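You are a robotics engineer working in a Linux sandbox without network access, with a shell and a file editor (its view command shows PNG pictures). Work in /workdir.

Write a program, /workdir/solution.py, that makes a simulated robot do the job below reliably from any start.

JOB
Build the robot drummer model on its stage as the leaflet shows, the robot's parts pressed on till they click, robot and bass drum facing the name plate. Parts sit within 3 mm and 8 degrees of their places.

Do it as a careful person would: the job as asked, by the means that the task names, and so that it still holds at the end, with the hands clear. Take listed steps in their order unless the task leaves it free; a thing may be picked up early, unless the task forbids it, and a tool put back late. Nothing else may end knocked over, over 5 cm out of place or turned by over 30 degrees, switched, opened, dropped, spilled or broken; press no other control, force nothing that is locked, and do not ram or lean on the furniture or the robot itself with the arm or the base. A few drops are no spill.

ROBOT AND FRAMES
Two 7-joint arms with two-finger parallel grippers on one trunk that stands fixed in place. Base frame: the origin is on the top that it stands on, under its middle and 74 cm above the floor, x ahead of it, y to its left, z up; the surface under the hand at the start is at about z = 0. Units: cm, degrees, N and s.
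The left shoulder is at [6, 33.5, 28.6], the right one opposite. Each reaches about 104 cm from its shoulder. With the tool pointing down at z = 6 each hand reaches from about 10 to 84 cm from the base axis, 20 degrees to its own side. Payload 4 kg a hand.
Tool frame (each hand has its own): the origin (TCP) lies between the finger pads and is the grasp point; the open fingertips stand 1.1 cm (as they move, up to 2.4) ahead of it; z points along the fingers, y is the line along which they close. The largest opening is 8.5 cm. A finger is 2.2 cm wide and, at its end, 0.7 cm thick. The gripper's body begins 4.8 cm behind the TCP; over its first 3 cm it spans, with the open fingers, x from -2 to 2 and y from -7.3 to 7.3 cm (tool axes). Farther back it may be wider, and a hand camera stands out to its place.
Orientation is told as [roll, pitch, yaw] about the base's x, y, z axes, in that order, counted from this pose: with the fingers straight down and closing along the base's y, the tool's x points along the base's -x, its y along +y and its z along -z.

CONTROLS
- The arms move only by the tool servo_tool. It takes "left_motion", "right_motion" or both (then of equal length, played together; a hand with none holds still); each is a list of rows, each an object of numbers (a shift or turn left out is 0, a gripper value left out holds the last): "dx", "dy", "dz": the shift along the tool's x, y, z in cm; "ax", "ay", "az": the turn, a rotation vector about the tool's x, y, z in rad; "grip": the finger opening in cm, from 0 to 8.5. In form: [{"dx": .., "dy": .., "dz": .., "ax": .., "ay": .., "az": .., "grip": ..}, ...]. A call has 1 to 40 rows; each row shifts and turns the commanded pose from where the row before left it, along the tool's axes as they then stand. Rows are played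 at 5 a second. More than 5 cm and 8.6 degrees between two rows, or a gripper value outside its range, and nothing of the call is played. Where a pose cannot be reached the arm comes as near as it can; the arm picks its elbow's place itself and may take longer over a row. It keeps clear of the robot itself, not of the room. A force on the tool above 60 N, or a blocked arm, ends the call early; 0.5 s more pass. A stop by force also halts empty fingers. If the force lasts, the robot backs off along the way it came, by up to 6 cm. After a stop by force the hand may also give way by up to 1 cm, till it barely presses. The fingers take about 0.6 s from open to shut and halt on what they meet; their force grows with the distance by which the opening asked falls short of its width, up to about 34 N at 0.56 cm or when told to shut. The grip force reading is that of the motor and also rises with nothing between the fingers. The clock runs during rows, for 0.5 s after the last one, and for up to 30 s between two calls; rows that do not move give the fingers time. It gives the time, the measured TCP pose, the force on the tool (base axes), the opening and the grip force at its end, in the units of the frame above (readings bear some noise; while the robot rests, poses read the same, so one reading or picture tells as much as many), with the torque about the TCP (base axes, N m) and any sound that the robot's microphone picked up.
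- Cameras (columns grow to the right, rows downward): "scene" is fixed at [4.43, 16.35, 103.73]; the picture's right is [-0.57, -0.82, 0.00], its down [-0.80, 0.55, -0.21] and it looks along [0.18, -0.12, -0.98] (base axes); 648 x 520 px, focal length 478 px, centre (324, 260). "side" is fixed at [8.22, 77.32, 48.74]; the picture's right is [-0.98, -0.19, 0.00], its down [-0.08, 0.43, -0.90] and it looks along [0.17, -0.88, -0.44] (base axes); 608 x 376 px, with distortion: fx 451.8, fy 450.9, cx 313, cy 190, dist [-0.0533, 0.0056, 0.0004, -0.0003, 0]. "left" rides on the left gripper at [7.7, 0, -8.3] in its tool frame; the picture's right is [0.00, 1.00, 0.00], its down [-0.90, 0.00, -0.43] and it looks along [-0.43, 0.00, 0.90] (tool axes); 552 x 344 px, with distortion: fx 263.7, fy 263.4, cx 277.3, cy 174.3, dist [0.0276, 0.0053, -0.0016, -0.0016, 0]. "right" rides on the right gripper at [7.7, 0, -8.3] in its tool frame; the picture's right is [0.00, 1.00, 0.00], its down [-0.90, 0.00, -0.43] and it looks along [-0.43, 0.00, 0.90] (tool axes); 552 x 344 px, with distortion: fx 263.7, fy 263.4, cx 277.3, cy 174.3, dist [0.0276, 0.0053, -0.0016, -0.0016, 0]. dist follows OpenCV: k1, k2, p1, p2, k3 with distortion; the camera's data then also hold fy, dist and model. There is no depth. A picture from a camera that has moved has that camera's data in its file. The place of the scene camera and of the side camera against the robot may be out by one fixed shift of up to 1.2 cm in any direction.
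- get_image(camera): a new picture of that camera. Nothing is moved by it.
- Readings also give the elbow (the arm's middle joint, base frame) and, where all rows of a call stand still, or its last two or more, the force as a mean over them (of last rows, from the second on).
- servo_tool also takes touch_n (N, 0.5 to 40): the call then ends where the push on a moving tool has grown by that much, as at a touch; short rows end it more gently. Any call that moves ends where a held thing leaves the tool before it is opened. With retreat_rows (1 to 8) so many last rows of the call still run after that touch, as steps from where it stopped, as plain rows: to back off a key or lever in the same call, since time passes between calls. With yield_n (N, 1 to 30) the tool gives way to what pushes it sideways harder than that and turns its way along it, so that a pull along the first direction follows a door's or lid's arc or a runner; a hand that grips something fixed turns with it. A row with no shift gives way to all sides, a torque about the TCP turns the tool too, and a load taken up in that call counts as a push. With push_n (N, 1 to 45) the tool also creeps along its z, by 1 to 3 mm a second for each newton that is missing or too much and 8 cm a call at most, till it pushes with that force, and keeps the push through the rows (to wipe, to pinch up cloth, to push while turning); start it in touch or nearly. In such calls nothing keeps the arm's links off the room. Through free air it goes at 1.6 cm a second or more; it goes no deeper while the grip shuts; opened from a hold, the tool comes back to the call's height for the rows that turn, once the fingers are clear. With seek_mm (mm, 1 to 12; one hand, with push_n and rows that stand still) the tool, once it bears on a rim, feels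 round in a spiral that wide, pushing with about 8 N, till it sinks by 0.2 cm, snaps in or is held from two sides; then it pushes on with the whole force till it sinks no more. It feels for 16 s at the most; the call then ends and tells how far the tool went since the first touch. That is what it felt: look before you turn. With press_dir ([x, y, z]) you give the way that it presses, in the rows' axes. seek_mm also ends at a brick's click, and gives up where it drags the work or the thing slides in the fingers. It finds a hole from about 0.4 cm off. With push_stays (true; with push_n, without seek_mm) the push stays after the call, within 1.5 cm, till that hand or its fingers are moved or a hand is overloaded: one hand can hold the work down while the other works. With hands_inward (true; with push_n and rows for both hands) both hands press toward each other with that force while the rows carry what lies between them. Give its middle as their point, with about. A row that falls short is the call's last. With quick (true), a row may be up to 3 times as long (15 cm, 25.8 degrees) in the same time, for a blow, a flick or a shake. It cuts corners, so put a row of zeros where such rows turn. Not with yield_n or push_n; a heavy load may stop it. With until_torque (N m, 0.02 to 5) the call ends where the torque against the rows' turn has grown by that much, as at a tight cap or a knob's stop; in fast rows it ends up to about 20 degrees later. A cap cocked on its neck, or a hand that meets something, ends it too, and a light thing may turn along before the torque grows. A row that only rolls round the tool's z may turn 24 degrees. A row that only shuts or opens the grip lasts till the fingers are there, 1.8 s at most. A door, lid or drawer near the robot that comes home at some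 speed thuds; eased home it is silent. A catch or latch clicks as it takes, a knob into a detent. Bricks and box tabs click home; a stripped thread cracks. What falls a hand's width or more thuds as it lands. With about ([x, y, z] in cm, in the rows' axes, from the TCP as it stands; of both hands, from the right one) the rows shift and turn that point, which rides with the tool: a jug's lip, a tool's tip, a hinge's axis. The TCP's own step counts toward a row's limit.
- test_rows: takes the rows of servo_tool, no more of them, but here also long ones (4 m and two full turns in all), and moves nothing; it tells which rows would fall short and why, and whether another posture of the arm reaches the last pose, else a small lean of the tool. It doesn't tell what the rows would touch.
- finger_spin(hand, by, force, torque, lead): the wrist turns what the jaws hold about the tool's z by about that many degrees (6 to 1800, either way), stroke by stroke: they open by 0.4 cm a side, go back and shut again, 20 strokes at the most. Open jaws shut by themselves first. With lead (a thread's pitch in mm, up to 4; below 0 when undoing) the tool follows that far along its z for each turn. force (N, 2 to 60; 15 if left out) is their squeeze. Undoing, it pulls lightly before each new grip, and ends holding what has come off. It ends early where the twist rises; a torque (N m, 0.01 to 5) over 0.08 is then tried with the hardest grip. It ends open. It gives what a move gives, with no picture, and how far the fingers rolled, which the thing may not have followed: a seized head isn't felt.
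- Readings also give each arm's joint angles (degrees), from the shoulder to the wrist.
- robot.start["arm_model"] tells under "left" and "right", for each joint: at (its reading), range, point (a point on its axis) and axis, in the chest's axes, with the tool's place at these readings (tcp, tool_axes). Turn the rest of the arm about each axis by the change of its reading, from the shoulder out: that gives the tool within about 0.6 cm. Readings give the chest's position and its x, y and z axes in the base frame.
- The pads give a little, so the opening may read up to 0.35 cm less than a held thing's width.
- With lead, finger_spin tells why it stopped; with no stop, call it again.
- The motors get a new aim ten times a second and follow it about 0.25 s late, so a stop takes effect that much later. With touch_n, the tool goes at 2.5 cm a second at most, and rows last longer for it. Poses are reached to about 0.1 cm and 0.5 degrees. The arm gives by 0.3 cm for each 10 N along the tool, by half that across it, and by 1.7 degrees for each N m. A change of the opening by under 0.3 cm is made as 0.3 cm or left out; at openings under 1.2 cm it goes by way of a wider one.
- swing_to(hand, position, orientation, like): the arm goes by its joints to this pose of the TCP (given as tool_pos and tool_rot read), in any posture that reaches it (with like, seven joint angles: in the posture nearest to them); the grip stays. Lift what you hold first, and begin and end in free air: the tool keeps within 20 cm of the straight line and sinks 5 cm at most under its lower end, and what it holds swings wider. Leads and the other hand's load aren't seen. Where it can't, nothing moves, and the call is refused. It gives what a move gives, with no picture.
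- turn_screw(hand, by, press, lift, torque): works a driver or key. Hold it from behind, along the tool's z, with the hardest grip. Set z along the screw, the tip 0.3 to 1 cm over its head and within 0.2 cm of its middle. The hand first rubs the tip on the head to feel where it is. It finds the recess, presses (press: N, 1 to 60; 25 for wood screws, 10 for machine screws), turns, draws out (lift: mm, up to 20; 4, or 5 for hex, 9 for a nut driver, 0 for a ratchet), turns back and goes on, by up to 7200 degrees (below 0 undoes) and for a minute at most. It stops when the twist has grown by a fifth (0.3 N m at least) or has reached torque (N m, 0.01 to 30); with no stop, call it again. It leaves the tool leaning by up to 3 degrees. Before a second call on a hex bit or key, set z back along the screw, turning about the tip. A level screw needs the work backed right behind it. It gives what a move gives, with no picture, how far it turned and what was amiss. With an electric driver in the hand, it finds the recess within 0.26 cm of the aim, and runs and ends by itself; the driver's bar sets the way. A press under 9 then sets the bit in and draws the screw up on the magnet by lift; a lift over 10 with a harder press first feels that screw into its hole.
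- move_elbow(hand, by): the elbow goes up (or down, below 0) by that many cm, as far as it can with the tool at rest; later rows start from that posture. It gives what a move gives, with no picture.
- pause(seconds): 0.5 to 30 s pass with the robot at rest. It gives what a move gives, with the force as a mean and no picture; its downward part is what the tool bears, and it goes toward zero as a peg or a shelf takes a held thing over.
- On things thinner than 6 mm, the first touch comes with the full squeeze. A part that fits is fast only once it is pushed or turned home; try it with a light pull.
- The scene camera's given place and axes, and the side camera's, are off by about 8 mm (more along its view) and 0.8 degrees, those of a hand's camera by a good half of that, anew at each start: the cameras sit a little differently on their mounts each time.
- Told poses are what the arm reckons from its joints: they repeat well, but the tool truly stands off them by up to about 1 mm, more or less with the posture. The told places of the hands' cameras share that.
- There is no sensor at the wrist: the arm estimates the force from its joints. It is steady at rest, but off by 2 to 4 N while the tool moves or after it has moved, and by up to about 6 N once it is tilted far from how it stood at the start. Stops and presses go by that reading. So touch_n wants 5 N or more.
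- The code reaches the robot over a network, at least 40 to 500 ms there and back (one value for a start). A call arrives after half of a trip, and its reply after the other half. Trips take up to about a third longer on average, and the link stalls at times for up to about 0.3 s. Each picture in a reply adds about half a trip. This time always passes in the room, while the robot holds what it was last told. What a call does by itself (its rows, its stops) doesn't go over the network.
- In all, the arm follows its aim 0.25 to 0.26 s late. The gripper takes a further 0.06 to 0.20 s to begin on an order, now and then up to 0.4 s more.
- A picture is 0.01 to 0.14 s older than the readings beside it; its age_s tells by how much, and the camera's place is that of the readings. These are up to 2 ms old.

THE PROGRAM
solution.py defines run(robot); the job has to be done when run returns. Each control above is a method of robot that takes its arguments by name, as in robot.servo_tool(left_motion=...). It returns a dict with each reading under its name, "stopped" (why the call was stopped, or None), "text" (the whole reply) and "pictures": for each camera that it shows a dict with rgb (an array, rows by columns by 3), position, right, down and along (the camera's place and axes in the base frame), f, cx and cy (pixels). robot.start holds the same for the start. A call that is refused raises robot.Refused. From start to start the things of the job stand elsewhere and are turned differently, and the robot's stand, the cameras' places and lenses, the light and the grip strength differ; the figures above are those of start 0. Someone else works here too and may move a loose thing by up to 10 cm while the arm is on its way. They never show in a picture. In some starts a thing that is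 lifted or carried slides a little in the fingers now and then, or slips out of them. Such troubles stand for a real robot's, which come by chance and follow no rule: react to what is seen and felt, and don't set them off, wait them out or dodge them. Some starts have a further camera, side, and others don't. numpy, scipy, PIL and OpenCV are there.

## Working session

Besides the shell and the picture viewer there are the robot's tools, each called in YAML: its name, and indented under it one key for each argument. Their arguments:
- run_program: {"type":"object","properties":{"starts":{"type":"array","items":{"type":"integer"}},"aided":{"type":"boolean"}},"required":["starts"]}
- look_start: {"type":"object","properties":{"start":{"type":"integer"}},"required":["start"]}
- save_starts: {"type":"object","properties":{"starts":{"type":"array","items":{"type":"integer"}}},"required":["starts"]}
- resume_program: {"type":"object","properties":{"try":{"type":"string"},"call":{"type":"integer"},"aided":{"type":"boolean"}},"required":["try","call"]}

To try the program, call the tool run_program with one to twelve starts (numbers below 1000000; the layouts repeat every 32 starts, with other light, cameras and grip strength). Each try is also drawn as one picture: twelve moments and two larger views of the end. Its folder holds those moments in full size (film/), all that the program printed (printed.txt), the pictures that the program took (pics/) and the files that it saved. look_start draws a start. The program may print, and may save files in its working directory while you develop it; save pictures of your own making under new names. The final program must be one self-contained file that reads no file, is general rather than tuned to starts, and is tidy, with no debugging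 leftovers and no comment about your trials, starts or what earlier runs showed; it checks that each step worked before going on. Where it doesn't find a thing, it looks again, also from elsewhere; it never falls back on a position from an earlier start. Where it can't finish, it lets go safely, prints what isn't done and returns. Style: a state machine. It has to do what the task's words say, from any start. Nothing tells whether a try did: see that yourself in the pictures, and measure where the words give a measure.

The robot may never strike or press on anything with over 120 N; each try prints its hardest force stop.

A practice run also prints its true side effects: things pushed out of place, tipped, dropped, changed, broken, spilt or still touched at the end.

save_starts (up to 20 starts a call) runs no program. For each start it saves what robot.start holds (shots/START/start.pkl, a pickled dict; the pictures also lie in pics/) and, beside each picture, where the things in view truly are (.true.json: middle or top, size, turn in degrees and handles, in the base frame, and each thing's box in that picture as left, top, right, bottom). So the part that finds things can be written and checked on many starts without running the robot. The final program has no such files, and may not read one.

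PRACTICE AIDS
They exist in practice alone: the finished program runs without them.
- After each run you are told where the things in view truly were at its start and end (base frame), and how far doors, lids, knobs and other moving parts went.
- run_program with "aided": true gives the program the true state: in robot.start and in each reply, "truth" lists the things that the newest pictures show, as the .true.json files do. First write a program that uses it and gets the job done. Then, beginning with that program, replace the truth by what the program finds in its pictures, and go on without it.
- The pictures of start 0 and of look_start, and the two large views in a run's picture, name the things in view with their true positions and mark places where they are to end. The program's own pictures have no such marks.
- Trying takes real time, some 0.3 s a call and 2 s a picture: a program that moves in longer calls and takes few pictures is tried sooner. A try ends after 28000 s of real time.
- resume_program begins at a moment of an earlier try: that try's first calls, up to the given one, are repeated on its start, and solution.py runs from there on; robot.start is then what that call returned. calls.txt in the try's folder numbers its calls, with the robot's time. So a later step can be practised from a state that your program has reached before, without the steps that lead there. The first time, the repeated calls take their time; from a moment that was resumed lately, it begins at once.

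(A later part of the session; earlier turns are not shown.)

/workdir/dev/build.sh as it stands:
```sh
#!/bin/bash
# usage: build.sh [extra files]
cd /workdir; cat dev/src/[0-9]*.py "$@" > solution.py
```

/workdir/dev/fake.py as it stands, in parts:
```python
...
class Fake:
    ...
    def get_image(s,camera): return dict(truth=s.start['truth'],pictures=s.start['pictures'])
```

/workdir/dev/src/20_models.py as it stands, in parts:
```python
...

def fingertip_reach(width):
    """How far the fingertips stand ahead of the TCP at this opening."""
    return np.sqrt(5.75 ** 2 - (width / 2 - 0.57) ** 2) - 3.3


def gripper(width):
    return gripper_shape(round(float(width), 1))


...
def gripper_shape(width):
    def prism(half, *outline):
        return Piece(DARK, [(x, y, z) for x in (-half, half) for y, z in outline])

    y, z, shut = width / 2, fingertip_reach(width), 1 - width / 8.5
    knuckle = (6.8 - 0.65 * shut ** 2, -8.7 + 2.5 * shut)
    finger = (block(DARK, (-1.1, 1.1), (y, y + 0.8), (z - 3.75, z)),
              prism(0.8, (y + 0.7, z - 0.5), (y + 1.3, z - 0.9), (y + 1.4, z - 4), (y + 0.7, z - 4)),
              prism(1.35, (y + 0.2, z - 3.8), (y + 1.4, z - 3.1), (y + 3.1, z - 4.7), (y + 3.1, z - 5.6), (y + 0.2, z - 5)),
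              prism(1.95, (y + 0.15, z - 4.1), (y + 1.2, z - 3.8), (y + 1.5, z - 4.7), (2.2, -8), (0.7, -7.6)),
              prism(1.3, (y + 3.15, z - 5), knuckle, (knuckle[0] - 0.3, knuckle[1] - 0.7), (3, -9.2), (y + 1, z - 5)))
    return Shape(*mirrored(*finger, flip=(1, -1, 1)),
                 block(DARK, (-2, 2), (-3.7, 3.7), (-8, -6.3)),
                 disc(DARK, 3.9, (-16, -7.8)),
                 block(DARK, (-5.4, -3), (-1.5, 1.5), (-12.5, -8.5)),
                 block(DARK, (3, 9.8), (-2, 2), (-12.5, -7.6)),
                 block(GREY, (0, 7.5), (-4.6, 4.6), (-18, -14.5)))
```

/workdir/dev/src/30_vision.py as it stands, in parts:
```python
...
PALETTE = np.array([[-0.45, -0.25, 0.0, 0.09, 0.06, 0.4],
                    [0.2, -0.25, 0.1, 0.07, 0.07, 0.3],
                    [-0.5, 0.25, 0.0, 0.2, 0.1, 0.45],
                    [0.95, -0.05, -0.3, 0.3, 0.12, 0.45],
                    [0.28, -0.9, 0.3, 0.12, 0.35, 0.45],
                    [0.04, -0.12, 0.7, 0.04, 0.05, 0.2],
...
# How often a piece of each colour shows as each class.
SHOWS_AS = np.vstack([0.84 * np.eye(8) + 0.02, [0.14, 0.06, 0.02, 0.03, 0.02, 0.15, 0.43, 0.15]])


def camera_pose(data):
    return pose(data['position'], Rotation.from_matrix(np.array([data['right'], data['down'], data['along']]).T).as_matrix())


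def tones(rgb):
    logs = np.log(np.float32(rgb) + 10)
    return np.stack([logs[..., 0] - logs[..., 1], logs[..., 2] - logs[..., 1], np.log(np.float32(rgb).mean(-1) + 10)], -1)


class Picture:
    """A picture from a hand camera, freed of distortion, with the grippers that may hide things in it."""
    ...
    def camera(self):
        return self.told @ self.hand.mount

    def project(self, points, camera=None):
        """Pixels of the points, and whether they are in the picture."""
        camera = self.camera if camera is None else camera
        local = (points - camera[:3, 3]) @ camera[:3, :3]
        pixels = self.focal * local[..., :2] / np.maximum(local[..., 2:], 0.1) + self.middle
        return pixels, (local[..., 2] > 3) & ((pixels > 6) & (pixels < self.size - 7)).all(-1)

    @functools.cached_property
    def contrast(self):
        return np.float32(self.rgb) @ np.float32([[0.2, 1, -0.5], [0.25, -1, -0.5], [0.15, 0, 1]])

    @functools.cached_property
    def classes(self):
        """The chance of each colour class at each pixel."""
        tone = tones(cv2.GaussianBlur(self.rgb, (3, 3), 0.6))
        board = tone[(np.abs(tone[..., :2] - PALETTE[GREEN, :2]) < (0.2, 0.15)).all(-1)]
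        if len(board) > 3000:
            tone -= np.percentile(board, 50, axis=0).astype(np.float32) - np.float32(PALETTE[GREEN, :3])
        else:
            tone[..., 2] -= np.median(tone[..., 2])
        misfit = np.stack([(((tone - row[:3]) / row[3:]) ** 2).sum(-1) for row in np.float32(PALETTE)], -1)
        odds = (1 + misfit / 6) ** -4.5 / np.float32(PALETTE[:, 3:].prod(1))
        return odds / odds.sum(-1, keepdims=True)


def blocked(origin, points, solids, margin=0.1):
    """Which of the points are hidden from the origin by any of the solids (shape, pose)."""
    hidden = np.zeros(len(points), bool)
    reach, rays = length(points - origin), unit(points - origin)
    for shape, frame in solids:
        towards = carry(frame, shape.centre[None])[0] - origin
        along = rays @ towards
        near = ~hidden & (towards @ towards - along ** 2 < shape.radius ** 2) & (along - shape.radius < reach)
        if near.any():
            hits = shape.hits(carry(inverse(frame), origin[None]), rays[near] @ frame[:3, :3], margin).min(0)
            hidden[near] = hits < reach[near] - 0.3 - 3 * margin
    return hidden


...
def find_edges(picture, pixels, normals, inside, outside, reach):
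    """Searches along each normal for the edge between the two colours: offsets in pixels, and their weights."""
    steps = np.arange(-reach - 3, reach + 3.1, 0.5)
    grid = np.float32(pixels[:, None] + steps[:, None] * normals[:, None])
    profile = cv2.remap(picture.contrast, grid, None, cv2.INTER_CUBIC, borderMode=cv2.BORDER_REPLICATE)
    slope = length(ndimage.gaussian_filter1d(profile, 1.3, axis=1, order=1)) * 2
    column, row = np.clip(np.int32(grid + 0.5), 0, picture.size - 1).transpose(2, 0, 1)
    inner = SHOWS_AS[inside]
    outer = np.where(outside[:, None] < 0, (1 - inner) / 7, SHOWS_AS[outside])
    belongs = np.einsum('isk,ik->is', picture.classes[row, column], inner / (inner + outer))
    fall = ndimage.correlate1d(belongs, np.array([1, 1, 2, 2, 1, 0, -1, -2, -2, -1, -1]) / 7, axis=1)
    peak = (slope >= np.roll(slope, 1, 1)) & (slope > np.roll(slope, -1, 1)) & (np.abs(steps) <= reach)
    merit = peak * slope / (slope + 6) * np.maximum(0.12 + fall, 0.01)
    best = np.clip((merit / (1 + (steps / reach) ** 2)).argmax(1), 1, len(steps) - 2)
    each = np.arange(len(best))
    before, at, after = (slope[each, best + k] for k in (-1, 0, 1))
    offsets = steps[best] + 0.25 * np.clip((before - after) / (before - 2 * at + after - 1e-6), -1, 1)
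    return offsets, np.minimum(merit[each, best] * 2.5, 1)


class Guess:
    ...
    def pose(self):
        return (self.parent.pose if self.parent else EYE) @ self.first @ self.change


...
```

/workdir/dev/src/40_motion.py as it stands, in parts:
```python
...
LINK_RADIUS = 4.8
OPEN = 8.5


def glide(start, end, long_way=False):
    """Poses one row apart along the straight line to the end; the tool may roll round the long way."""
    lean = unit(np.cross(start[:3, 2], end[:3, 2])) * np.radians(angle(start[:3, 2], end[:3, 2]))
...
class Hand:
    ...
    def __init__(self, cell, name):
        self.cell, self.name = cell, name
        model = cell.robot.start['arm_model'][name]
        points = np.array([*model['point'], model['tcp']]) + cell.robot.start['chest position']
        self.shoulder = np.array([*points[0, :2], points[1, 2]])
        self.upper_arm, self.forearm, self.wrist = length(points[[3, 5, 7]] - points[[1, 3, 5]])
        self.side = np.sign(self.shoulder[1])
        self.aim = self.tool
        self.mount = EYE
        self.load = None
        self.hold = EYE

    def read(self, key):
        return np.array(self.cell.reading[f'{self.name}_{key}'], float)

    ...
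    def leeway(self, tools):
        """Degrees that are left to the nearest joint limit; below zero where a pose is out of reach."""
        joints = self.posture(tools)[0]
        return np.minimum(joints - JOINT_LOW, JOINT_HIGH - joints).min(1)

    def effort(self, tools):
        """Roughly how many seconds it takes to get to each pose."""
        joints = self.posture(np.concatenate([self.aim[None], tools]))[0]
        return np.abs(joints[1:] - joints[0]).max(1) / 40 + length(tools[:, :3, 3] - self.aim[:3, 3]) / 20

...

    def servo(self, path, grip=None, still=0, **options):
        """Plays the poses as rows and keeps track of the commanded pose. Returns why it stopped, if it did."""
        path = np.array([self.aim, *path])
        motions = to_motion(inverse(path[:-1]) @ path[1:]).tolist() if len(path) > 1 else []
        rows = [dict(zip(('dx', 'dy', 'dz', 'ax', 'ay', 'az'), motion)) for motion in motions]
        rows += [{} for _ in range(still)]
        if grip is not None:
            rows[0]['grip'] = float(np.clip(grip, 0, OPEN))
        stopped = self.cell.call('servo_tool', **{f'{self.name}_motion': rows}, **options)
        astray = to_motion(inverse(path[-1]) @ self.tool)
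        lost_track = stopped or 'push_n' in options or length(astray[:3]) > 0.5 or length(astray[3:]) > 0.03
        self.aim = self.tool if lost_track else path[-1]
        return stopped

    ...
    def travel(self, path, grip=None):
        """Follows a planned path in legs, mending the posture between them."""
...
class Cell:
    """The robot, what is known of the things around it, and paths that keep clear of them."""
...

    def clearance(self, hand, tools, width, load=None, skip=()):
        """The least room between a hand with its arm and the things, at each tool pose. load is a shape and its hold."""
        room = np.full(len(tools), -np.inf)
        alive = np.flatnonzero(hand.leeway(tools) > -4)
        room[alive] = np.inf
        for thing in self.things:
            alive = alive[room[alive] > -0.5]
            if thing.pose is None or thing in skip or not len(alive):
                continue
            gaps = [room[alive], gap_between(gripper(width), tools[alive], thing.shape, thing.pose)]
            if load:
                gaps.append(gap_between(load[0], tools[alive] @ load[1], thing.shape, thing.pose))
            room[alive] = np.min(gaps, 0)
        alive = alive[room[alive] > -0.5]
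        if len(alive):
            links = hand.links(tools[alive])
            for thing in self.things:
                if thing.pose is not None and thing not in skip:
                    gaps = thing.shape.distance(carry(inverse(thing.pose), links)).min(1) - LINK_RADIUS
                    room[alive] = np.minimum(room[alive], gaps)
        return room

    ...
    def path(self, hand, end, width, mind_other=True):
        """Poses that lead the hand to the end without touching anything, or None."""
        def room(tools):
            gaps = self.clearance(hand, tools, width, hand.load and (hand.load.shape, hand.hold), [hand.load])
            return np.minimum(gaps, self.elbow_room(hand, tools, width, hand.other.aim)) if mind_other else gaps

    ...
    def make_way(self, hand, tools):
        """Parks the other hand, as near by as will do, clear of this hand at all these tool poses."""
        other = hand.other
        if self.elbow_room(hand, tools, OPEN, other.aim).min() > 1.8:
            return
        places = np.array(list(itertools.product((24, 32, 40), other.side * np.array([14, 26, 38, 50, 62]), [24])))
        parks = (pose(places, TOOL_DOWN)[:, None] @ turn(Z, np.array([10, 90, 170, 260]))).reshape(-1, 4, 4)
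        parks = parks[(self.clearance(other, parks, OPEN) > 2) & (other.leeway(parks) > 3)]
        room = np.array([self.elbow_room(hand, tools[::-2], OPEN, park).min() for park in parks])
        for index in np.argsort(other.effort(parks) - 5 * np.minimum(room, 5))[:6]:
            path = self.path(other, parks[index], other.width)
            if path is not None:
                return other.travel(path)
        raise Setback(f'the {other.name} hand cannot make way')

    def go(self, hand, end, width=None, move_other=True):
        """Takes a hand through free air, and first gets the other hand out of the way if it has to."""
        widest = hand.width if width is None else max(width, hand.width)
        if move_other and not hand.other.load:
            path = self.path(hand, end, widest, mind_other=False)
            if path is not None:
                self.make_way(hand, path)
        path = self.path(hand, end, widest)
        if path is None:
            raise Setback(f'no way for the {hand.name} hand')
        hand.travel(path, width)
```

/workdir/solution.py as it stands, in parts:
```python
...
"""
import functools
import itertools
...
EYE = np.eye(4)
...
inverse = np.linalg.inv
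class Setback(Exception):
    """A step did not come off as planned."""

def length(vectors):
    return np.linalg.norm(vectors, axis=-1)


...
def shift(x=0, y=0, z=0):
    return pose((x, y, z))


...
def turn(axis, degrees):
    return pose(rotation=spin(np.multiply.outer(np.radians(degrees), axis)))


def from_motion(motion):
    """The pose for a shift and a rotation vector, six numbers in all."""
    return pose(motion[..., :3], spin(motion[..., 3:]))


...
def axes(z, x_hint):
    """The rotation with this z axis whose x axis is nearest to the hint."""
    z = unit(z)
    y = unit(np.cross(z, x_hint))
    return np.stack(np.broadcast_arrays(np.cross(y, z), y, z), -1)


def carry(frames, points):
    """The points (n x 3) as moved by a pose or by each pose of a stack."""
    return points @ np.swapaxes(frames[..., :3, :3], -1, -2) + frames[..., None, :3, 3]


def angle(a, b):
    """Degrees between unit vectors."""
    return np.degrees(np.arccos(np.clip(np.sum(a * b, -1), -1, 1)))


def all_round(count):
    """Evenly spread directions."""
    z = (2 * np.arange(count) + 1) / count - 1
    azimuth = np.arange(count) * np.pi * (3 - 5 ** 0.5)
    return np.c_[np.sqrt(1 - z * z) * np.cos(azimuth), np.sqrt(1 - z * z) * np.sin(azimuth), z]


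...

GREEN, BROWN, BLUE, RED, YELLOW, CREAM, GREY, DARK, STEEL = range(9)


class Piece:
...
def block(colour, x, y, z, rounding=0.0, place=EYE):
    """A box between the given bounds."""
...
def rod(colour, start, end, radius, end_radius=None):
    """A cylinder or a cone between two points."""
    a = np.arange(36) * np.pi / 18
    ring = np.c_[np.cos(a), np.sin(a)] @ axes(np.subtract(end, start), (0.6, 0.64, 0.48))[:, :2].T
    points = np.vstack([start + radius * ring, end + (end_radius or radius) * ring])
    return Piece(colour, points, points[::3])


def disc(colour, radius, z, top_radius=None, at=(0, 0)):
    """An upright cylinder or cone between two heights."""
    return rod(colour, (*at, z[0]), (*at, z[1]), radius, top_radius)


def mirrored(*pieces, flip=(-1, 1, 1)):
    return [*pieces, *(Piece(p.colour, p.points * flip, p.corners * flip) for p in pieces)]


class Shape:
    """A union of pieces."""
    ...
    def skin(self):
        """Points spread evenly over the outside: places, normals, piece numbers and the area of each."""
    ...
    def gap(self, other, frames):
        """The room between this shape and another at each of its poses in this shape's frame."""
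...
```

```bash
cd /workdir && cat > dev/src/21_parts.py <<'E'
def drum(radius, bottom, top, *foot):
    return Shape(disc(RED, radius - 0.12, (bottom + 0.22, top - 0.22)),
                 disc(STEEL, radius, (bottom, bottom + 0.22)),
                 disc(STEEL, radius, (top - 0.22, top)),
                 disc(RED, radius - 0.14, (bottom - 0.002, bottom)),
                 disc(CREAM, radius - 0.14, (top, top + 0.002)), *foot)


def cymbal(radius):
    return Shape(disc(YELLOW, radius, (0.08, 0.35), 1.04),
                 disc(YELLOW, 1.04, (0.35, 0.8), 0.65),
                 disc(YELLOW, 0.65, (0.8, 1.6)))


def hoop(colour, radius, y):
    return rod(colour, (0, y[0], 4), (0, y[1], 4), radius)


def square_peg(x, y, z):
    return block(STEEL, (x - 0.25, x + 0.25), (y - 0.25, y + 0.25), (z, z + PEG))


def round_peg(x, y, z):
    return disc(STEEL, 0.24, (z, z + PEG), at=(x, y))


# A part's origin is the mouth of its socket, its z is up and its front faces -y.
PEG = 0.9
LEGS = Shape(block(BLUE, (-1.8, 1.8), (-1.2, 1.2), (3.4, 4.6), 0.22),
             square_peg(0, 0, 4.6),
             block(DARK, (-1.2, 1.2), (-1.2, 1.2), (0, 1.2), 0.15),
             disc(DARK, 1.7, (2.8, 3.45)),
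             disc(STEEL, 0.4, (1.2, 2.8)),
             *mirrored(block(BLUE, (0.55, 1.75), (-3.6, -1.2), (3.4, 4.5), 0.27),
                       block(STEEL, (0.65, 1.55), (-3.57, -2.6), (0.7, 3.5), 0.2),
                       block(YELLOW, (0.45, 1.85), (-4.6, -2.4), (0, 0.8), 0.24)))
TORSO = Shape(block(BLUE, (-2, 2), (-1.4, 1.4), (0, 4), 0.32),
              block(DARK, (-1.3, 1.3), (-1.43, -1.4), (1.2, 3.1)),
              disc(DARK, 0.8, (4, 4.4)),
              square_peg(0, 0, 4.4),
              *mirrored(block(DARK, (2, 3.9), (-0.7, 0.7), (2, 2.4), 0.08), square_peg(3.15, 0, 2.4)))
ARM = Shape(block(BLUE, (-0.75, 0.75), (-0.75, 0.75), (0, 1.55), 0.26),
            block(STEEL, (-0.45, 0.45), (-2.2, -0.75), (0, 1.05), 0.2),
            block(BLUE, (-0.6, 0.6), (-3.4, -2.2), (0, 1.25), 0.28),
            block(YELLOW, (-0.5, 0.5), (-4.28, -3.4), (0, 1.18), 0.27),
            rod(BROWN, (0, -3.85, 0.85), (0, -5.8, 2.8), 0.15))
HEAD = Shape(block(BLUE, (-1.4, 1.4), (-1.3, 1.3), (0, 2.45), 0.31),
             block(DARK, (-1.1, 1.1), (-1.33, -1.3), (0.4, 1.9)),
             *mirrored(rod(DARK, (1.4, 0, 1.2), (1.88, 0, 1.2), 0.79),
                       rod(YELLOW, (0.55, -1.33, 1.35), (0.55, -1.36, 1.35), 0.3),
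                       rod(DARK, (1.76, 0, 1.7), (1.55, 0, 2.46), 0.15),
                       rod(DARK, (1.55, 0, 2.46), (0.87, 0, 2.8), 0.15),
                       rod(DARK, (0.87, 0, 2.8), (0, 0, 2.89), 0.15)))
SNARE = drum(2.2, 3.4, 4.9, disc(STEEL, 1.48, (0, 1.2)), disc(STEEL, 0.3, (1.2, 3.4)))
FLOOR_TOM = drum(2.3, 1.2, 5.2, disc(STEEL, 1.48, (0, 1.2)))
LARGE_TOM = drum(2, 1.1, 3.5, disc(STEEL, 0.92, (0, 1.1)))
SMALL_TOM = drum(1.5, 1.1, 2.7, disc(STEEL, 0.92, (0, 1.1)))
BASS = Shape(block(DARK, (-2, 2), (-1.8, 1.8), (0, 1.2), 0.2),
             hoop(RED, 2.72, (-1.76, 1.76)), hoop(RED, 2.66, (2, 2.002)),
             hoop(STEEL, 2.8, (-2, -1.76)), hoop(STEEL, 2.8, (1.76, 2)),
             hoop(CREAM, 2.66, (-2.002, -2)), hoop(DARK, 1.18, (-2.004, -2.002)), hoop(YELLOW, 0.38, (-2.006, -2.004)),
             disc(STEEL, 0.25, (6.7, 7.5)),
             block(STEEL, (-3.3, 3.3), (-0.6, 0.6), (7.5, 7.8)),
             *mirrored(round_peg(2.6, 0, 7.8)))
STAND = Shape(disc(STEEL, 1.4, (0, 1.2)), disc(STEEL, 0.25, (1.2, 10.75)),
              disc(DARK, 0.55, (4.5, 6.5)), disc(DARK, 0.7, (9.4, 9.9)))
STAGE_MARKS = Shape(block(YELLOW, (-3.55, 3.55), (-9.51, -9.5), (0.25, 1.25)),
                    square_peg(0, 5.8, 1.6), square_peg(0, -5.2, 1.6),
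                    *mirrored(round_peg(6.6, 2.8, 1.6), round_peg(9.8, -5.2, 1.6)))
STAGE = Shape(block(DARK, (-12.5, 12.5), (-9.5, 9.5), (0, 1.6), 0.45),
              block(BROWN, (-11.8, 11.8), (-8.8, 8.8), (1.6, 1.602)),
              *mirrored(block(CREAM, (10.89, 11.11), (-8.11, 8.11), (1.602, 1.604))),
              *mirrored(block(CREAM, (-11.11, 11.11), (7.89, 8.11), (1.602, 1.604)), flip=(1, -1, 1)),
              *STAGE_MARKS.pieces)
BOARD_TOP = 0.9
BOARD = Shape(block(GREEN, (-15.5, 15.5), (-39, 39), (0, BOARD_TOP)), block(GREY, (-60, 60), (-90, 90), (-4, 0)))
# Counted from the board's middle: the shelf, the wall, and what stands off either end of the table.
FURNITURE = Shape(block(BROWN, (3.2, 40), (-52, 52), (67.5, 72)), block(GREY, (39.5, 45), (-90, 90), (0, 90)),
                  block(CREAM, (-13.5, 19), (47.6, 80), (0, 9.2)), block(CREAM, (-15, 38), (-85, -47.6), (0, 4)))
LEAFLET_SLOPE = 54
LEAFLET = Shape(block(CREAM, (0, 34), (-21.2, 21.2), (-4, 0), place=turn(Y, -LEAFLET_SLOPE)))
TRUNK = Shape(disc(GREY, 4.8, (0, 9)), block(DARK, (-10, 6.5), (-3, 3), (9, 13.5)), rod(DARK, (0, 0, 10), (-6, 0, 90), 3),
              *mirrored(disc(GREY, 5.6, (0, 33), at=(6, 33.5)), flip=(1, -1, 1)))


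E
cat > dev/src/22_kit.py <<'E'
class Kind:
    """A sort of part: its shape, the colours that give it away and the places where it can be gripped.

    A grip is a point, the line along which the fingers close, the width there and a cost. The robot's parts
    click, and have a crown: the height of the spot over the socket that can be pressed.
    """

    def __init__(self, shape, key, grips, is_round=False, crown=None):
        self.shape, self.key, self.grips, self.is_round, self.crown = shape, key, grips, is_round, crown
        self.spins = turn(Z, np.arange(0, 360, 20) if is_round else [0])

    @functools.cached_property
    def grasps(self):
        """The tool poses, in the part's frame, from which the fingers can close on it; their widths and costs."""
        found = []
        for (centre, across, width, cost), bite in itertools.product(self.grips, (1.3, 0.8, 0.4, 0.1)):
            first = axes(X if across is Z else -Z, np.cross(across, X if across is Z else -Z))
            tools = pose(centre) @ turn(across, np.arange(0, 181 if self.is_round and across is X else 360, 15))
            tools = (tools @ pose(rotation=first) @ shift(z=bite - fingertip_reach(width)))[:, None] @ turn(Z, [0, 180])
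            tools = tools.reshape(-1, 4, 4)
            for opening, back, need in ((width + 0.3, 0, 0.04), *((width + SPARE, back, 0.2) for back in (0, 1.5, 3, 5))):
                tools = tools[gripper(opening).gap(self.shape, inverse(tools @ shift(z=-back))) > need]
            found += [(tool, width, cost + 0.6 / (bite + 0.2)) for tool in tools]
        return tuple(np.array(column) for column in zip(*found))


class Thing:
    """Something in the room, with its pose if that is known, and the berth that the hands give it."""

    def __init__(self, name, shape, place=None, berth=0.15):
        self.name, self.shape, self.pose, self.berth = name, shape, place, berth


class Part(Thing):
    """A part of the model, with its seat on its parent and the pictures that show it where it now is."""

    def __init__(self, name, kind, parent, seat):
        super().__init__(name, kind.shape)
        self.kind, self.parent, self.offset = kind, parent, shift(*seat)
        self.pictures = []
        self.seated = self.done = False
        self.tries = 0

    @property
    def seat(self):
        return self.parent.pose @ self.offset


def drum_kind(shape, radius, bottom, top):
    grips = [((0, 0, (bottom + top) / 2), X, 2 * radius, 0), ((0, 0, top - 0.5), X, 2 * radius, 0.5)]
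    return Kind(shape, (RED, CREAM), grips, is_round=True)


def cymbal_kind(radius):
    return Kind(cymbal(radius), (YELLOW,), [((0, 0, 1.25), X, 1.3, 0), ((0, 0, 0.1), X, 2 * radius, 8)], is_round=True)


def kit(stage):
    """The parts in the leaflet's order."""
    legs = Part('legs', Kind(LEGS, (BLUE,), [((0, 0, 4), X, 3.6, 0), ((0, -2.4, 3.95), X, 3.5, 3), ((0, 0, 0.6), X, 2.4, 4),
                                             ((0, -1.2, 3.95), Y, 4.8, 3), ((0, -2.9, 2.25), Z, 4.5, 3)], crown=5.5),
                stage, (0, 5.8, 1.6))
    torso = Part('torso', Kind(TORSO, (BLUE,), [((0, 0, 2.9), Y, 2.85, 0), ((0, 0, 1.1), Y, 2.85, 1), ((0, 0, 0.7), X, 4, 2)],
                               crown=5.3), legs, (0, 0, 4.6))
    arm = Kind(ARM, (BLUE,), [((0, -2.9, 0.65), X, 1.2, 0), ((0, 0.3, 0.78), Z, 1.55, 1), ((0, 0.3, 0.78), X, 1.5, 2)], crown=1.55)
    head = Kind(HEAD, (BLUE,), [((0, 0, 1.3), Y, 2.65, 0), ((0, 0, 1.2), X, 3.8, 0.5)], crown=2.5)
    bass = Part('bass drum', Kind(BASS, (RED, CREAM), [((0, 0, 5.2), Y, 4, 0), ((0, 0, 4), X, 5.6, 2)]), stage, (0, -5.2, 1.6))
    stand = Kind(STAND, (DARK,), [((0, 0, 9.65), X, 1.4, 2), ((0, 0, 5.5), X, 1.1, 0), ((0, 0, 0.65), X, 2.8, 1)], is_round=True)
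    stands = [Part(f'{size} cymbal\'s stand', stand, stage, (x, -5.2, 1.6)) for size, x in (('large', -9.8), ('small', 9.8))]
    return [legs, torso,
            Part('right arm', arm, torso, (-3.15, 0, 2.4)), Part('left arm', arm, torso, (3.15, 0, 2.4)),
            Part('head', head, torso, (0, 0, 4.4)),
            Part('snare drum', drum_kind(SNARE, 2.2, 3.4, 4.9), stage, (6.6, 2.8, 1.6)),
            Part('floor tom', drum_kind(FLOOR_TOM, 2.3, 1.2, 5.2), stage, (-6.6, 2.8, 1.6)),
            bass,
            Part('large tom', drum_kind(LARGE_TOM, 2, 1.1, 3.5), bass, (-2.6, 0, 7.8)),
            Part('small tom', drum_kind(SMALL_TOM, 1.5, 1.1, 2.7), bass, (2.6, 0, 7.8)),
            *stands,
            Part('large cymbal', cymbal_kind(2.9), stands[0], (0, 0, 9.9)),
            Part('small cymbal', cymbal_kind(2.1), stands[1], (0, 0, 9.9))]


E
python3 - <<'E'
p='/workdir/dev/src/10_base.py';s=open(p).read()
s=s.replace('''    @functools.cached_property
    def probes(self):''','''    @functools.cached_property
    def exposure(self):
        """The area that each point of the skin shows to each of the lines of sight."""
        points, normals, _, area = self.skin
        return np.float32([area * np.maximum(normals @ line, 0) * (self.hits(points + 20 * line, -line[None]).min(0) > 19.9)
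                           for line in SIGHT_LINES])

    @functools.cached_property
    def probes(self):''')
s=s.replace('''STEEL = range(9)
''','''STEEL = range(9)
SIGHT_LINES = all_round(200)
''')
open(p,'w').write(s)
p='/workdir/dev/src/20_models.py';s=open(p).read()
s=s.replace('''def fingertip_reach''','''OPEN = 8.5
SPARE = 1.8  # how much wider than a part the fingers open to take it


def fingertip_reach''',1).replace('round(float(width), 1)','round(min(float(width), OPEN), 1)').replace('1 - width / 8.5','1 - width / OPEN').replace('models\n\n\nOPEN','models\n\nOPEN')
open(p,'w').write(s)
p='/workdir/dev/src/40_motion.py';s=open(p).read()
s=s.replace('OPEN = 8.5\n','')
s=s.replace('''        self.mount = EYE
''','''        self.camera = inverse(self.tool) @ camera_pose(cell.robot.start['pictures'][name])
        self.mount = EYE
        self.tint = np.zeros(2)
''')
s=s.replace('''            room[alive] = np.min(gaps, 0)
''','''            room[alive] = np.minimum(room[alive], np.min(gaps, 0) - thing.berth)
''').replace("gaps = [room[alive], gap_between","gaps = [gap_between").replace(".min(1) - LINK_RADIUS\n                    room",".min(1) - LINK_RADIUS - thing.berth\n                    room")
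s=s.replace('''    def servo(self, path''','''    def picture(self):
        data = self.cell.robot.get_image(camera=self.name)['pictures'][self.name]
        other = self.other
        wrist, flange = carry(other.tool, -np.outer((self.wrist, 15), Z))
        joints = (other.shoulder, other.read('elbow'), wrist, flange)
        arm = Shape(*(rod(GREY, a, b, LINK_RADIUS) for a, b in zip(joints, joints[1:])))
        return Picture(self, data, [(gripper(self.width), self.tool), (gripper(other.width), other.tool), (arm, EYE)])

    def servo(self, path''')
s+='''    def look(self, hands, target, azimuth, elevation=45, distance=18, skip=()):
        """A picture of the target, from as near to the given bearing as one of the hands can get, or None."""
        grid = np.array(list(itertools.product((0, -20, 20, -45, 45), (0, 12, 25, 40), (0, 4, 9), range(0, 360, 45))))
        grid = grid[grid[:, 1] + elevation < 90]
        lines = (turn(Z, azimuth + grid[:, 0]) @ turn(Y, -elevation - grid[:, 1]))[:, :3, 0]
        cameras = pose(target + (distance + grid[:, 2:3]) * lines, axes(-lines, np.cross(lines, Z))) @ turn(Z, grid[:, 3])
        costs = np.abs(grid[:, :3]) @ (0.06, 0.1, 0.3)
        costs += 4 * blocked(target, cameras[:, :3, 3], self.solids(skip))
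        choices = []
        for hand in hands:
            tools = cameras @ inverse(hand.camera)
            cost = costs + 0.5 * hand.effort(tools) + (angle(tools[:, :3, 2], -Z) / 50) ** 2
            order = np.argsort(cost)
            order = order[hand.leeway(tools[order]) > 6][:150]
            order = order[self.clearance(hand, tools[order], OPEN) > 1.5]
            choices += [(cost[index], hand, tools[index]) for index in order[:3]]
        for _, hand, tool in sorted(choices, key=lambda choice: choice[0]):
            with contextlib.suppress(NoWay):
                self.go(hand, tool, OPEN)
                return hand.picture()
        return None


'''
s=s.replace("hand.travel(path, width)\n\n\n","hand.travel(path, width)\n\n")
s=s.replace("raise Setback(f'no way for","raise NoWay(f'no way for").replace("raise Setback(f'the {other.name} hand cannot","raise NoWay(f'the {other.name} hand cannot")
s=s.replace('''    def clearance(self''','''    def solids(self, skip=()):
        return [(thing.shape, thing.pose) for thing in self.things if thing.pose is not None and thing not in skip]

    def clearance(self''')
open(p,'w').write(s)
p='/workdir/dev/src/10_base.py';s=open(p).read()
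s=s.replace('import functools','import contextlib\nimport functools').replace('''def length(''','''class NoWay(Setback):
    """No safe path was found, so the move was not begun."""


def length(''')
open(p,'w').write(s)
p='/workdir/dev/src/30_vision.py';s=open(p).read()
a=s.index("    @functools.cached_property\n    def contrast");b=s.index('def blocked')
s=s[:a]+'''    @functools.cached_property
    def classes(self):
        """The chance of each colour class at each pixel, in 255ths. The board, if in view, sets the white balance."""
        tone = tones(cv2.GaussianBlur(self.rgb, (3, 3), 0.6))
        board = tone[(np.abs(tone[..., :2] - PALETTE[GREEN, :2]) < (0.2, 0.15)).all(-1)]
        if len(board) > 8000:
            self.hand.tint = np.median(board[:, :2], 0) - PALETTE[GREEN, :2]
        tone -= np.float32([*self.hand.tint, np.median((board if len(board) > 3000 else tone)[..., 2])])
        misfit = np.stack([((tone - row[:3]) ** 2) @ row[3:] ** -2 for row in np.float32(PALETTE)], -1)
        odds = (1 + misfit / 6) ** -4.5 / np.float32(PALETTE[:, 3:].prod(1))
        return np.uint8(255 * odds / odds.sum(-1, keepdims=True) + 0.5)


'''+s[b:]
s=s.replace('''    profile = cv2.remap(picture.contrast, grid, None, cv2.INTER_CUBIC, borderMode=cv2.BORDER_REPLICATE)
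''','''    profile = cv2.remap(np.float32(picture.rgb), grid, None, cv2.INTER_CUBIC, borderMode=cv2.BORDER_REPLICATE) @ CONTRASTS
''').replace("picture.classes[row, column], inner / (inner + outer))","picture.classes[row, column] / 255, inner / (inner + outer))")
s=s.replace("0.15, 0.43, 0.15]])\n","0.15, 0.43, 0.15]])\nCONTRASTS = np.float32([[0.2, 1, -0.5], [0.25, -1, -0.5], [0.15, 0, 1]])\n")
open(p,'w').write(s)
E
cat > dev/src/35_search.py <<'E'
# --------------------------------------------------------------------------------------------- search


class Sight:
    """A picture set against the known solids: how far it sees, and how much each pixel speaks for each colour."""

    def __init__(self, picture, solids):
        self.picture, camera, size = picture, picture.camera, tuple(picture.size)
        self.eye = camera[:3, 3]
        self.lens = np.c_[np.diag([picture.focal] * 2 + [0])[:, :2], (*picture.middle + 0.5, 1)] @ inverse(camera)[:3]
        coarse = cv2.resize(picture.classes, None, fx=0.25, fy=0.25, interpolation=cv2.INTER_AREA)
        rows, columns = np.mgrid[:coarse.shape[0], :coarse.shape[1]] * 4 + 1.5
        rays = np.c_[(np.c_[columns.ravel(), rows.ravel()] - picture.middle) / picture.focal, np.ones(rows.size)] @ camera[:3, :3].T
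        depth, known = np.full(len(rays), 500.0), np.zeros((len(rays), 8))
        for shape, frame in (*picture.screens, *solids):
            towards = carry(frame, shape.centre[None])[0] - self.eye
            near = np.flatnonzero(length(np.cross(rays, towards)) < (shape.radius + 0.2) * length(rays))
            hits = shape.hits(carry(inverse(frame), self.eye[None]), rays[near] @ frame[:3, :3])
            nearest = hits.min(0) < depth[near]
            depth[near[nearest]], known[near[nearest]] = hits.min(0)[nearest], SHOWS_AS[shape.colours[hits.argmin(0)[nearest]]]
        ground = ndimage.gaussian_filter(np.float32(coarse), (10, 10, 0))
        ground[..., [BLUE, RED, YELLOW]] = 0
        ground = 0.84 * ground / (ground.sum(-1, keepdims=True) + 1) + 0.02
        ground = np.maximum(ground, ndimage.maximum_filter(known.reshape(ground.shape), (3, 3, 1)))
        classes = np.float32(picture.classes)
        usual = np.einsum('ijk,ijk->ij', classes, cv2.resize(np.float32(ground), size))
        self.evidence = np.int8(30 * np.log(classes @ np.float32(SHOWS_AS.T) / usual[..., None])).reshape(-1, 9)
        self.depth = np.float16(cv2.resize(ndimage.minimum_filter(depth.reshape(rows.shape), 2), size, interpolation=0)).ravel()

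    def lookup(self, frames, points):
        """The pixel of each point at each pose, and whether it is in sight."""
        width, height = self.picture.size.tolist()
        u, v, depth = np.moveaxis(np.float32(self.lens @ frames) @ np.float32(np.c_[points, np.ones(len(points))].T), -2, 0)
        scale = 1 / np.maximum(depth, 1)
        u, v = np.int32(u * scale), np.int32(v * scale)
        seen = (depth > 3) & (u > 0) & (u < width) & (v > 0) & (v < height)
        pixels = (v * width + u) * seen
        return pixels, seen & (depth < self.depth[pixels] + np.float32(0.6))


def likeness(shape, frames, sights, count=260):
    """The evidence for the shape at each pose, and the area of it that is in sight (cm2 as seen from 20 cm)."""
    points, colours = shape.skin[0][:count], shape.colours[shape.skin[2][:count]]
    total, area = np.zeros((2, len(frames)))
    for sight in sights:
        towards = np.einsum('ij,ijk->ik', sight.eye - frames[:, :3, 3], frames[:, :3, :3]) - shape.centre
        pixels, seen = sight.lookup(frames, points)
        weights = shape.exposure[(towards @ SIGHT_LINES.T).argmax(1), :count] * seen
        nearness = (20 / np.maximum(length(towards), 12)) ** 2 * 260 / count
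        total += nearness * (weights * sight.evidence[pixels, colours]).sum(1) / 30
        area += nearness * weights.sum(1)
    return total, area


def climb(score, frames, pivot, spread, random, rounds=7, tries=20):
    """Improves each pose by ever smaller random moves about a pivot in its frame. Returns them, the best first."""
    for shrink in 0.72 ** np.arange(rounds):
        moves = random.normal(size=(len(frames), tries, 6)) * shrink * np.r_[spread[:3], np.radians(spread[3:])]
        moves *= random.random(moves.shape) < 0.6
        moves[:, 0] = 0
        trials = frames[:, None] @ pose(pivot) @ from_motion(moves) @ pose(-np.array(pivot))
        scores = score(trials.reshape(-1, 4, 4)).reshape(len(frames), tries)
        frames, scores = trials[np.arange(len(frames)), scores.argmax(1)], scores.max(1)
    return frames[np.argsort(-scores)], -np.sort(-scores)


def find_sheet(sights, colour, x, y, plane, starts, random):
    """Slides a rectangle of one colour, given in a plane of its frame, to where the pictures show it.

    Returns its pose and how well the colours inside and just outside it agree, from -1 to 1.
    """
    grid = random.uniform((x[0] - 3, y[0] - 3, 0), (x[1] + 3, y[1] + 3, 0), (500, 3))
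    signs = np.where((grid[:, 0] > x[0]) & (grid[:, 0] < x[1]) & (grid[:, 1] > y[0]) & (grid[:, 1] < y[1]), 1, -1)
    points = carry(plane, grid)

    def score(frames):
        total = views = 0
        for sight in sights:
            pixels, seen = sight.lookup(frames, points)
            total = total + (sight.picture.classes.reshape(-1, 8)[pixels, colour] / np.float32(128) - 1) * seen
            views = views + seen
        return total / (views + 0.3) @ signs / len(signs)

    starts = starts[np.argsort(-score(starts))[:5]]
    frames, scores = climb(score, starts, (0, 0, 0), (2.5, 2.5, 0, 0, 0, 6), random, rounds=9, tries=14)
    return frames[0], scores[0]


def blobs(sights, keys, solids):
    """For each key, a tuple of colours: the places that show those colours from all sides, the surest first."""
    grid = np.moveaxis(np.mgrid[6:64:0.55, -54:54:0.55, 0.55:10:0.55], 0, -1)
    points = grid.reshape(-1, 3)
    total, views = np.zeros((len(keys), len(points)), np.float32), np.zeros(len(points), np.float32)
    for sight in sights:
        pixels, seen = sight.lookup(EYE, points)
        views += seen
        for row, key in zip(total, keys):
            row += sight.evidence[:, key].max(1)[pixels] * seen
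    found = {}
    for row, key in zip(total / 30 / (views + 1), keys):
        hot = np.flatnonzero((row > 0.7) & (views > 1))
        for shape, frame in solids:
            hot = hot[shape.distance(carry(inverse(frame), points[hot])) > 0.35]
        solid = np.zeros_like(row)
        solid[hot] = row[hot]
        hot = hot[np.argsort(-(ndimage.uniform_filter(solid.reshape(grid.shape[:3]), 3).ravel() + solid)[hot])]
        found[key] = []
        while len(hot) and len(found[key]) < 14:
            found[key].append(points[hot[0]])
            hot = hot[length(points[hot, :2] - points[hot[0], :2]) > 3]
    return found


E
cat > dev/src/50_scene.py <<'E'
# ---------------------------------------------------------------------------------------------- scene

CUBE_TURNS = pose(rotation=Rotation.create_group('O').as_matrix())


class Scene:
    """Finds the stage, the parts and the room's fittings, and keeps their poses up to date."""

    def __init__(self, cell):
        self.cell, self.random = cell, cell.random
        self.stage = Thing('stage', STAGE)
        self.parts = kit(self.stage)
        self.board = Thing('board', BOARD, berth=0)
        self.leaflet = Thing('leaflet', LEAFLET, berth=0.4)
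        self.furniture = Thing('furniture', FURNITURE, berth=0.5)
        self.trunk = Thing('trunk', TRUNK, EYE, berth=0.5)
        unseen = Shape(block(GREY, (0, 70), (-70, 70), (0, 12.5)), block(GREY, (0, 34), (-36, 36), (-9, 0), place=shift(46) @ turn(Y, -54)))
        self.unseen = Thing('what has not been seen yet', unseen, EYE)
        cell.things += [self.board, self.unseen, self.stage, self.leaflet, self.furniture, self.trunk, *self.parts]

    def sights(self, pictures, skip=()):
        solids = self.cell.solids([self.board, self.furniture, self.unseen, *skip])
        return [Sight(picture, solids) for picture in pictures]

    def tour(self):
        """Pictures of the whole table from all sides, each hand taking its own half."""
        pictures = []
        for hand in self.cell.hands[::-1]:
            for x, y, azimuth, elevation, distance in ((35, 2, 180, 55, 29), (35, 2, 90, 45, 32), (32, 30, 170, 60, 28),
                                                       (30, 30, 80, 62, 29), (19, 27, 0, 58, 29), (38, 31, -80, 55, 29),
                                                       (18, 6, 10, 58, 29), (35, 0, -60, 70, 27), (45, 15, 150, 62, 28)):
                target = np.array([x, hand.side * y, 2])
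                pictures.append(self.cell.look([hand], target, hand.side * azimuth, elevation, distance, [self.unseen]))
        return [picture for picture in pictures if picture]


E
cat > dev/rec.py <<'E'


# ---- dev only: records the robot's replies for offline replay
import pickle, time
class Recorder:
    def __init__(s, robot):
        s.robot=robot; s.start=robot.start; s.Refused=robot.Refused; s.f=open('replies.pkl','wb'); s.dump('start',{},robot.start,True); s.n=0
    def dump(s,name,k,r,keep):
        if isinstance(r,dict):
            r=dict(r);r['pictures']={c:{**p,'rgb':cv2.imencode('.png',np.uint8(p['rgb']))[1]} for c,p in (r.get('pictures') or {}).items() if keep}
        pickle.dump((name,k,r),s.f);s.f.flush()
    def __getattr__(s,name):
        def call(**k):
            s.n+=1
            try: r=getattr(s.robot,name)(**k)
            except s.Refused as e: s.dump(name,k,str(e),False);raise
            s.dump(name,k,r,name=='get_image');return r
        return call
E
cat > /tmp/exp3.py <<'E'
def run(robot):
    robot=Recorder(robot);cell=Cell(robot);sc=Scene(cell);t0=time.time()
    P=sc.tour()
    print(len(P),cell.reading['clock'],time.time()-t0,time.process_time())
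    return P
E
cat > dev/fake_run.py <<'E'
import sys,os;sys.path[:0]=['/workdir','/workdir/dev']
import solution as S, numpy as np
from fake import Fake
np.set_printoptions(precision=1,suppress=True,linewidth=170)
os.chdir('/tmp');f=Fake(int(sys.argv[1]),S)
og=f.get_image
def gi(camera):
    T=f.T[camera];print(camera,T[:3,3],T[:3,2],f.r['clock']);return og(camera)
f.get_image=gi
S.run(f)
E
dev/build.sh dev/rec.py /tmp/exp3.py && dev/py dev/fake_run.py 0
```

```text
right [27.3 -1.9 18.8] [ 0.2  0.  -1. ] 3.1
right [ 34.9 -14.6  19.3] [-0.   0.3 -0.9] 12.3
right [ 27.5 -35.2  18.1] [ 0.   0.4 -0.9] 16.2
right [ 33.4 -35.9  19.2] [-0.3  0.1 -0.9] 19.3
right [ 26.6 -24.7  18.7] [-0.2 -0.3 -0.9] 22.8
right [ 37.2 -22.3  18.3] [ 0.3 -0.3 -0.9] 26.3
right [24.7 -7.3 19.2] [-0.1  0.  -1. ] 29.2
right [36.3  2.1 18.4] [ 0.   0.1 -1. ] 36.2
right [ 41.6 -18.9  18.7] [ 0.  0. -1.] 43.2
left [27.3  1.9 18.8] [ 0.2  0.  -1. ] 47.1
left [34.9 14.6 19.3] [ 0.  -0.3 -0.9] 56.300000000000004
left [27.5 35.2 18.1] [ 0.  -0.4 -0.9] 60.2
left [33.4 35.9 19.2] [-0.3 -0.1 -0.9] 63.300000000000004
left [26.6 24.7 18.7] [-0.2  0.3 -0.9] 66.80000000000001
left [37.2 22.3 18.3] [ 0.3  0.3 -0.9] 70.30000000000001
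left [24.7  7.3 19.2] [-0.1 -0.  -1. ] 73.20000000000002
left [36.3 -2.  18.3] [ 0.  -0.1 -1. ] 76.30000000000001
left [41.7 18.8 18.7] [ 0. -0. -1.] 83.30000000000001
18 83.30000000000001 1.043172836303711 1.55241872
```

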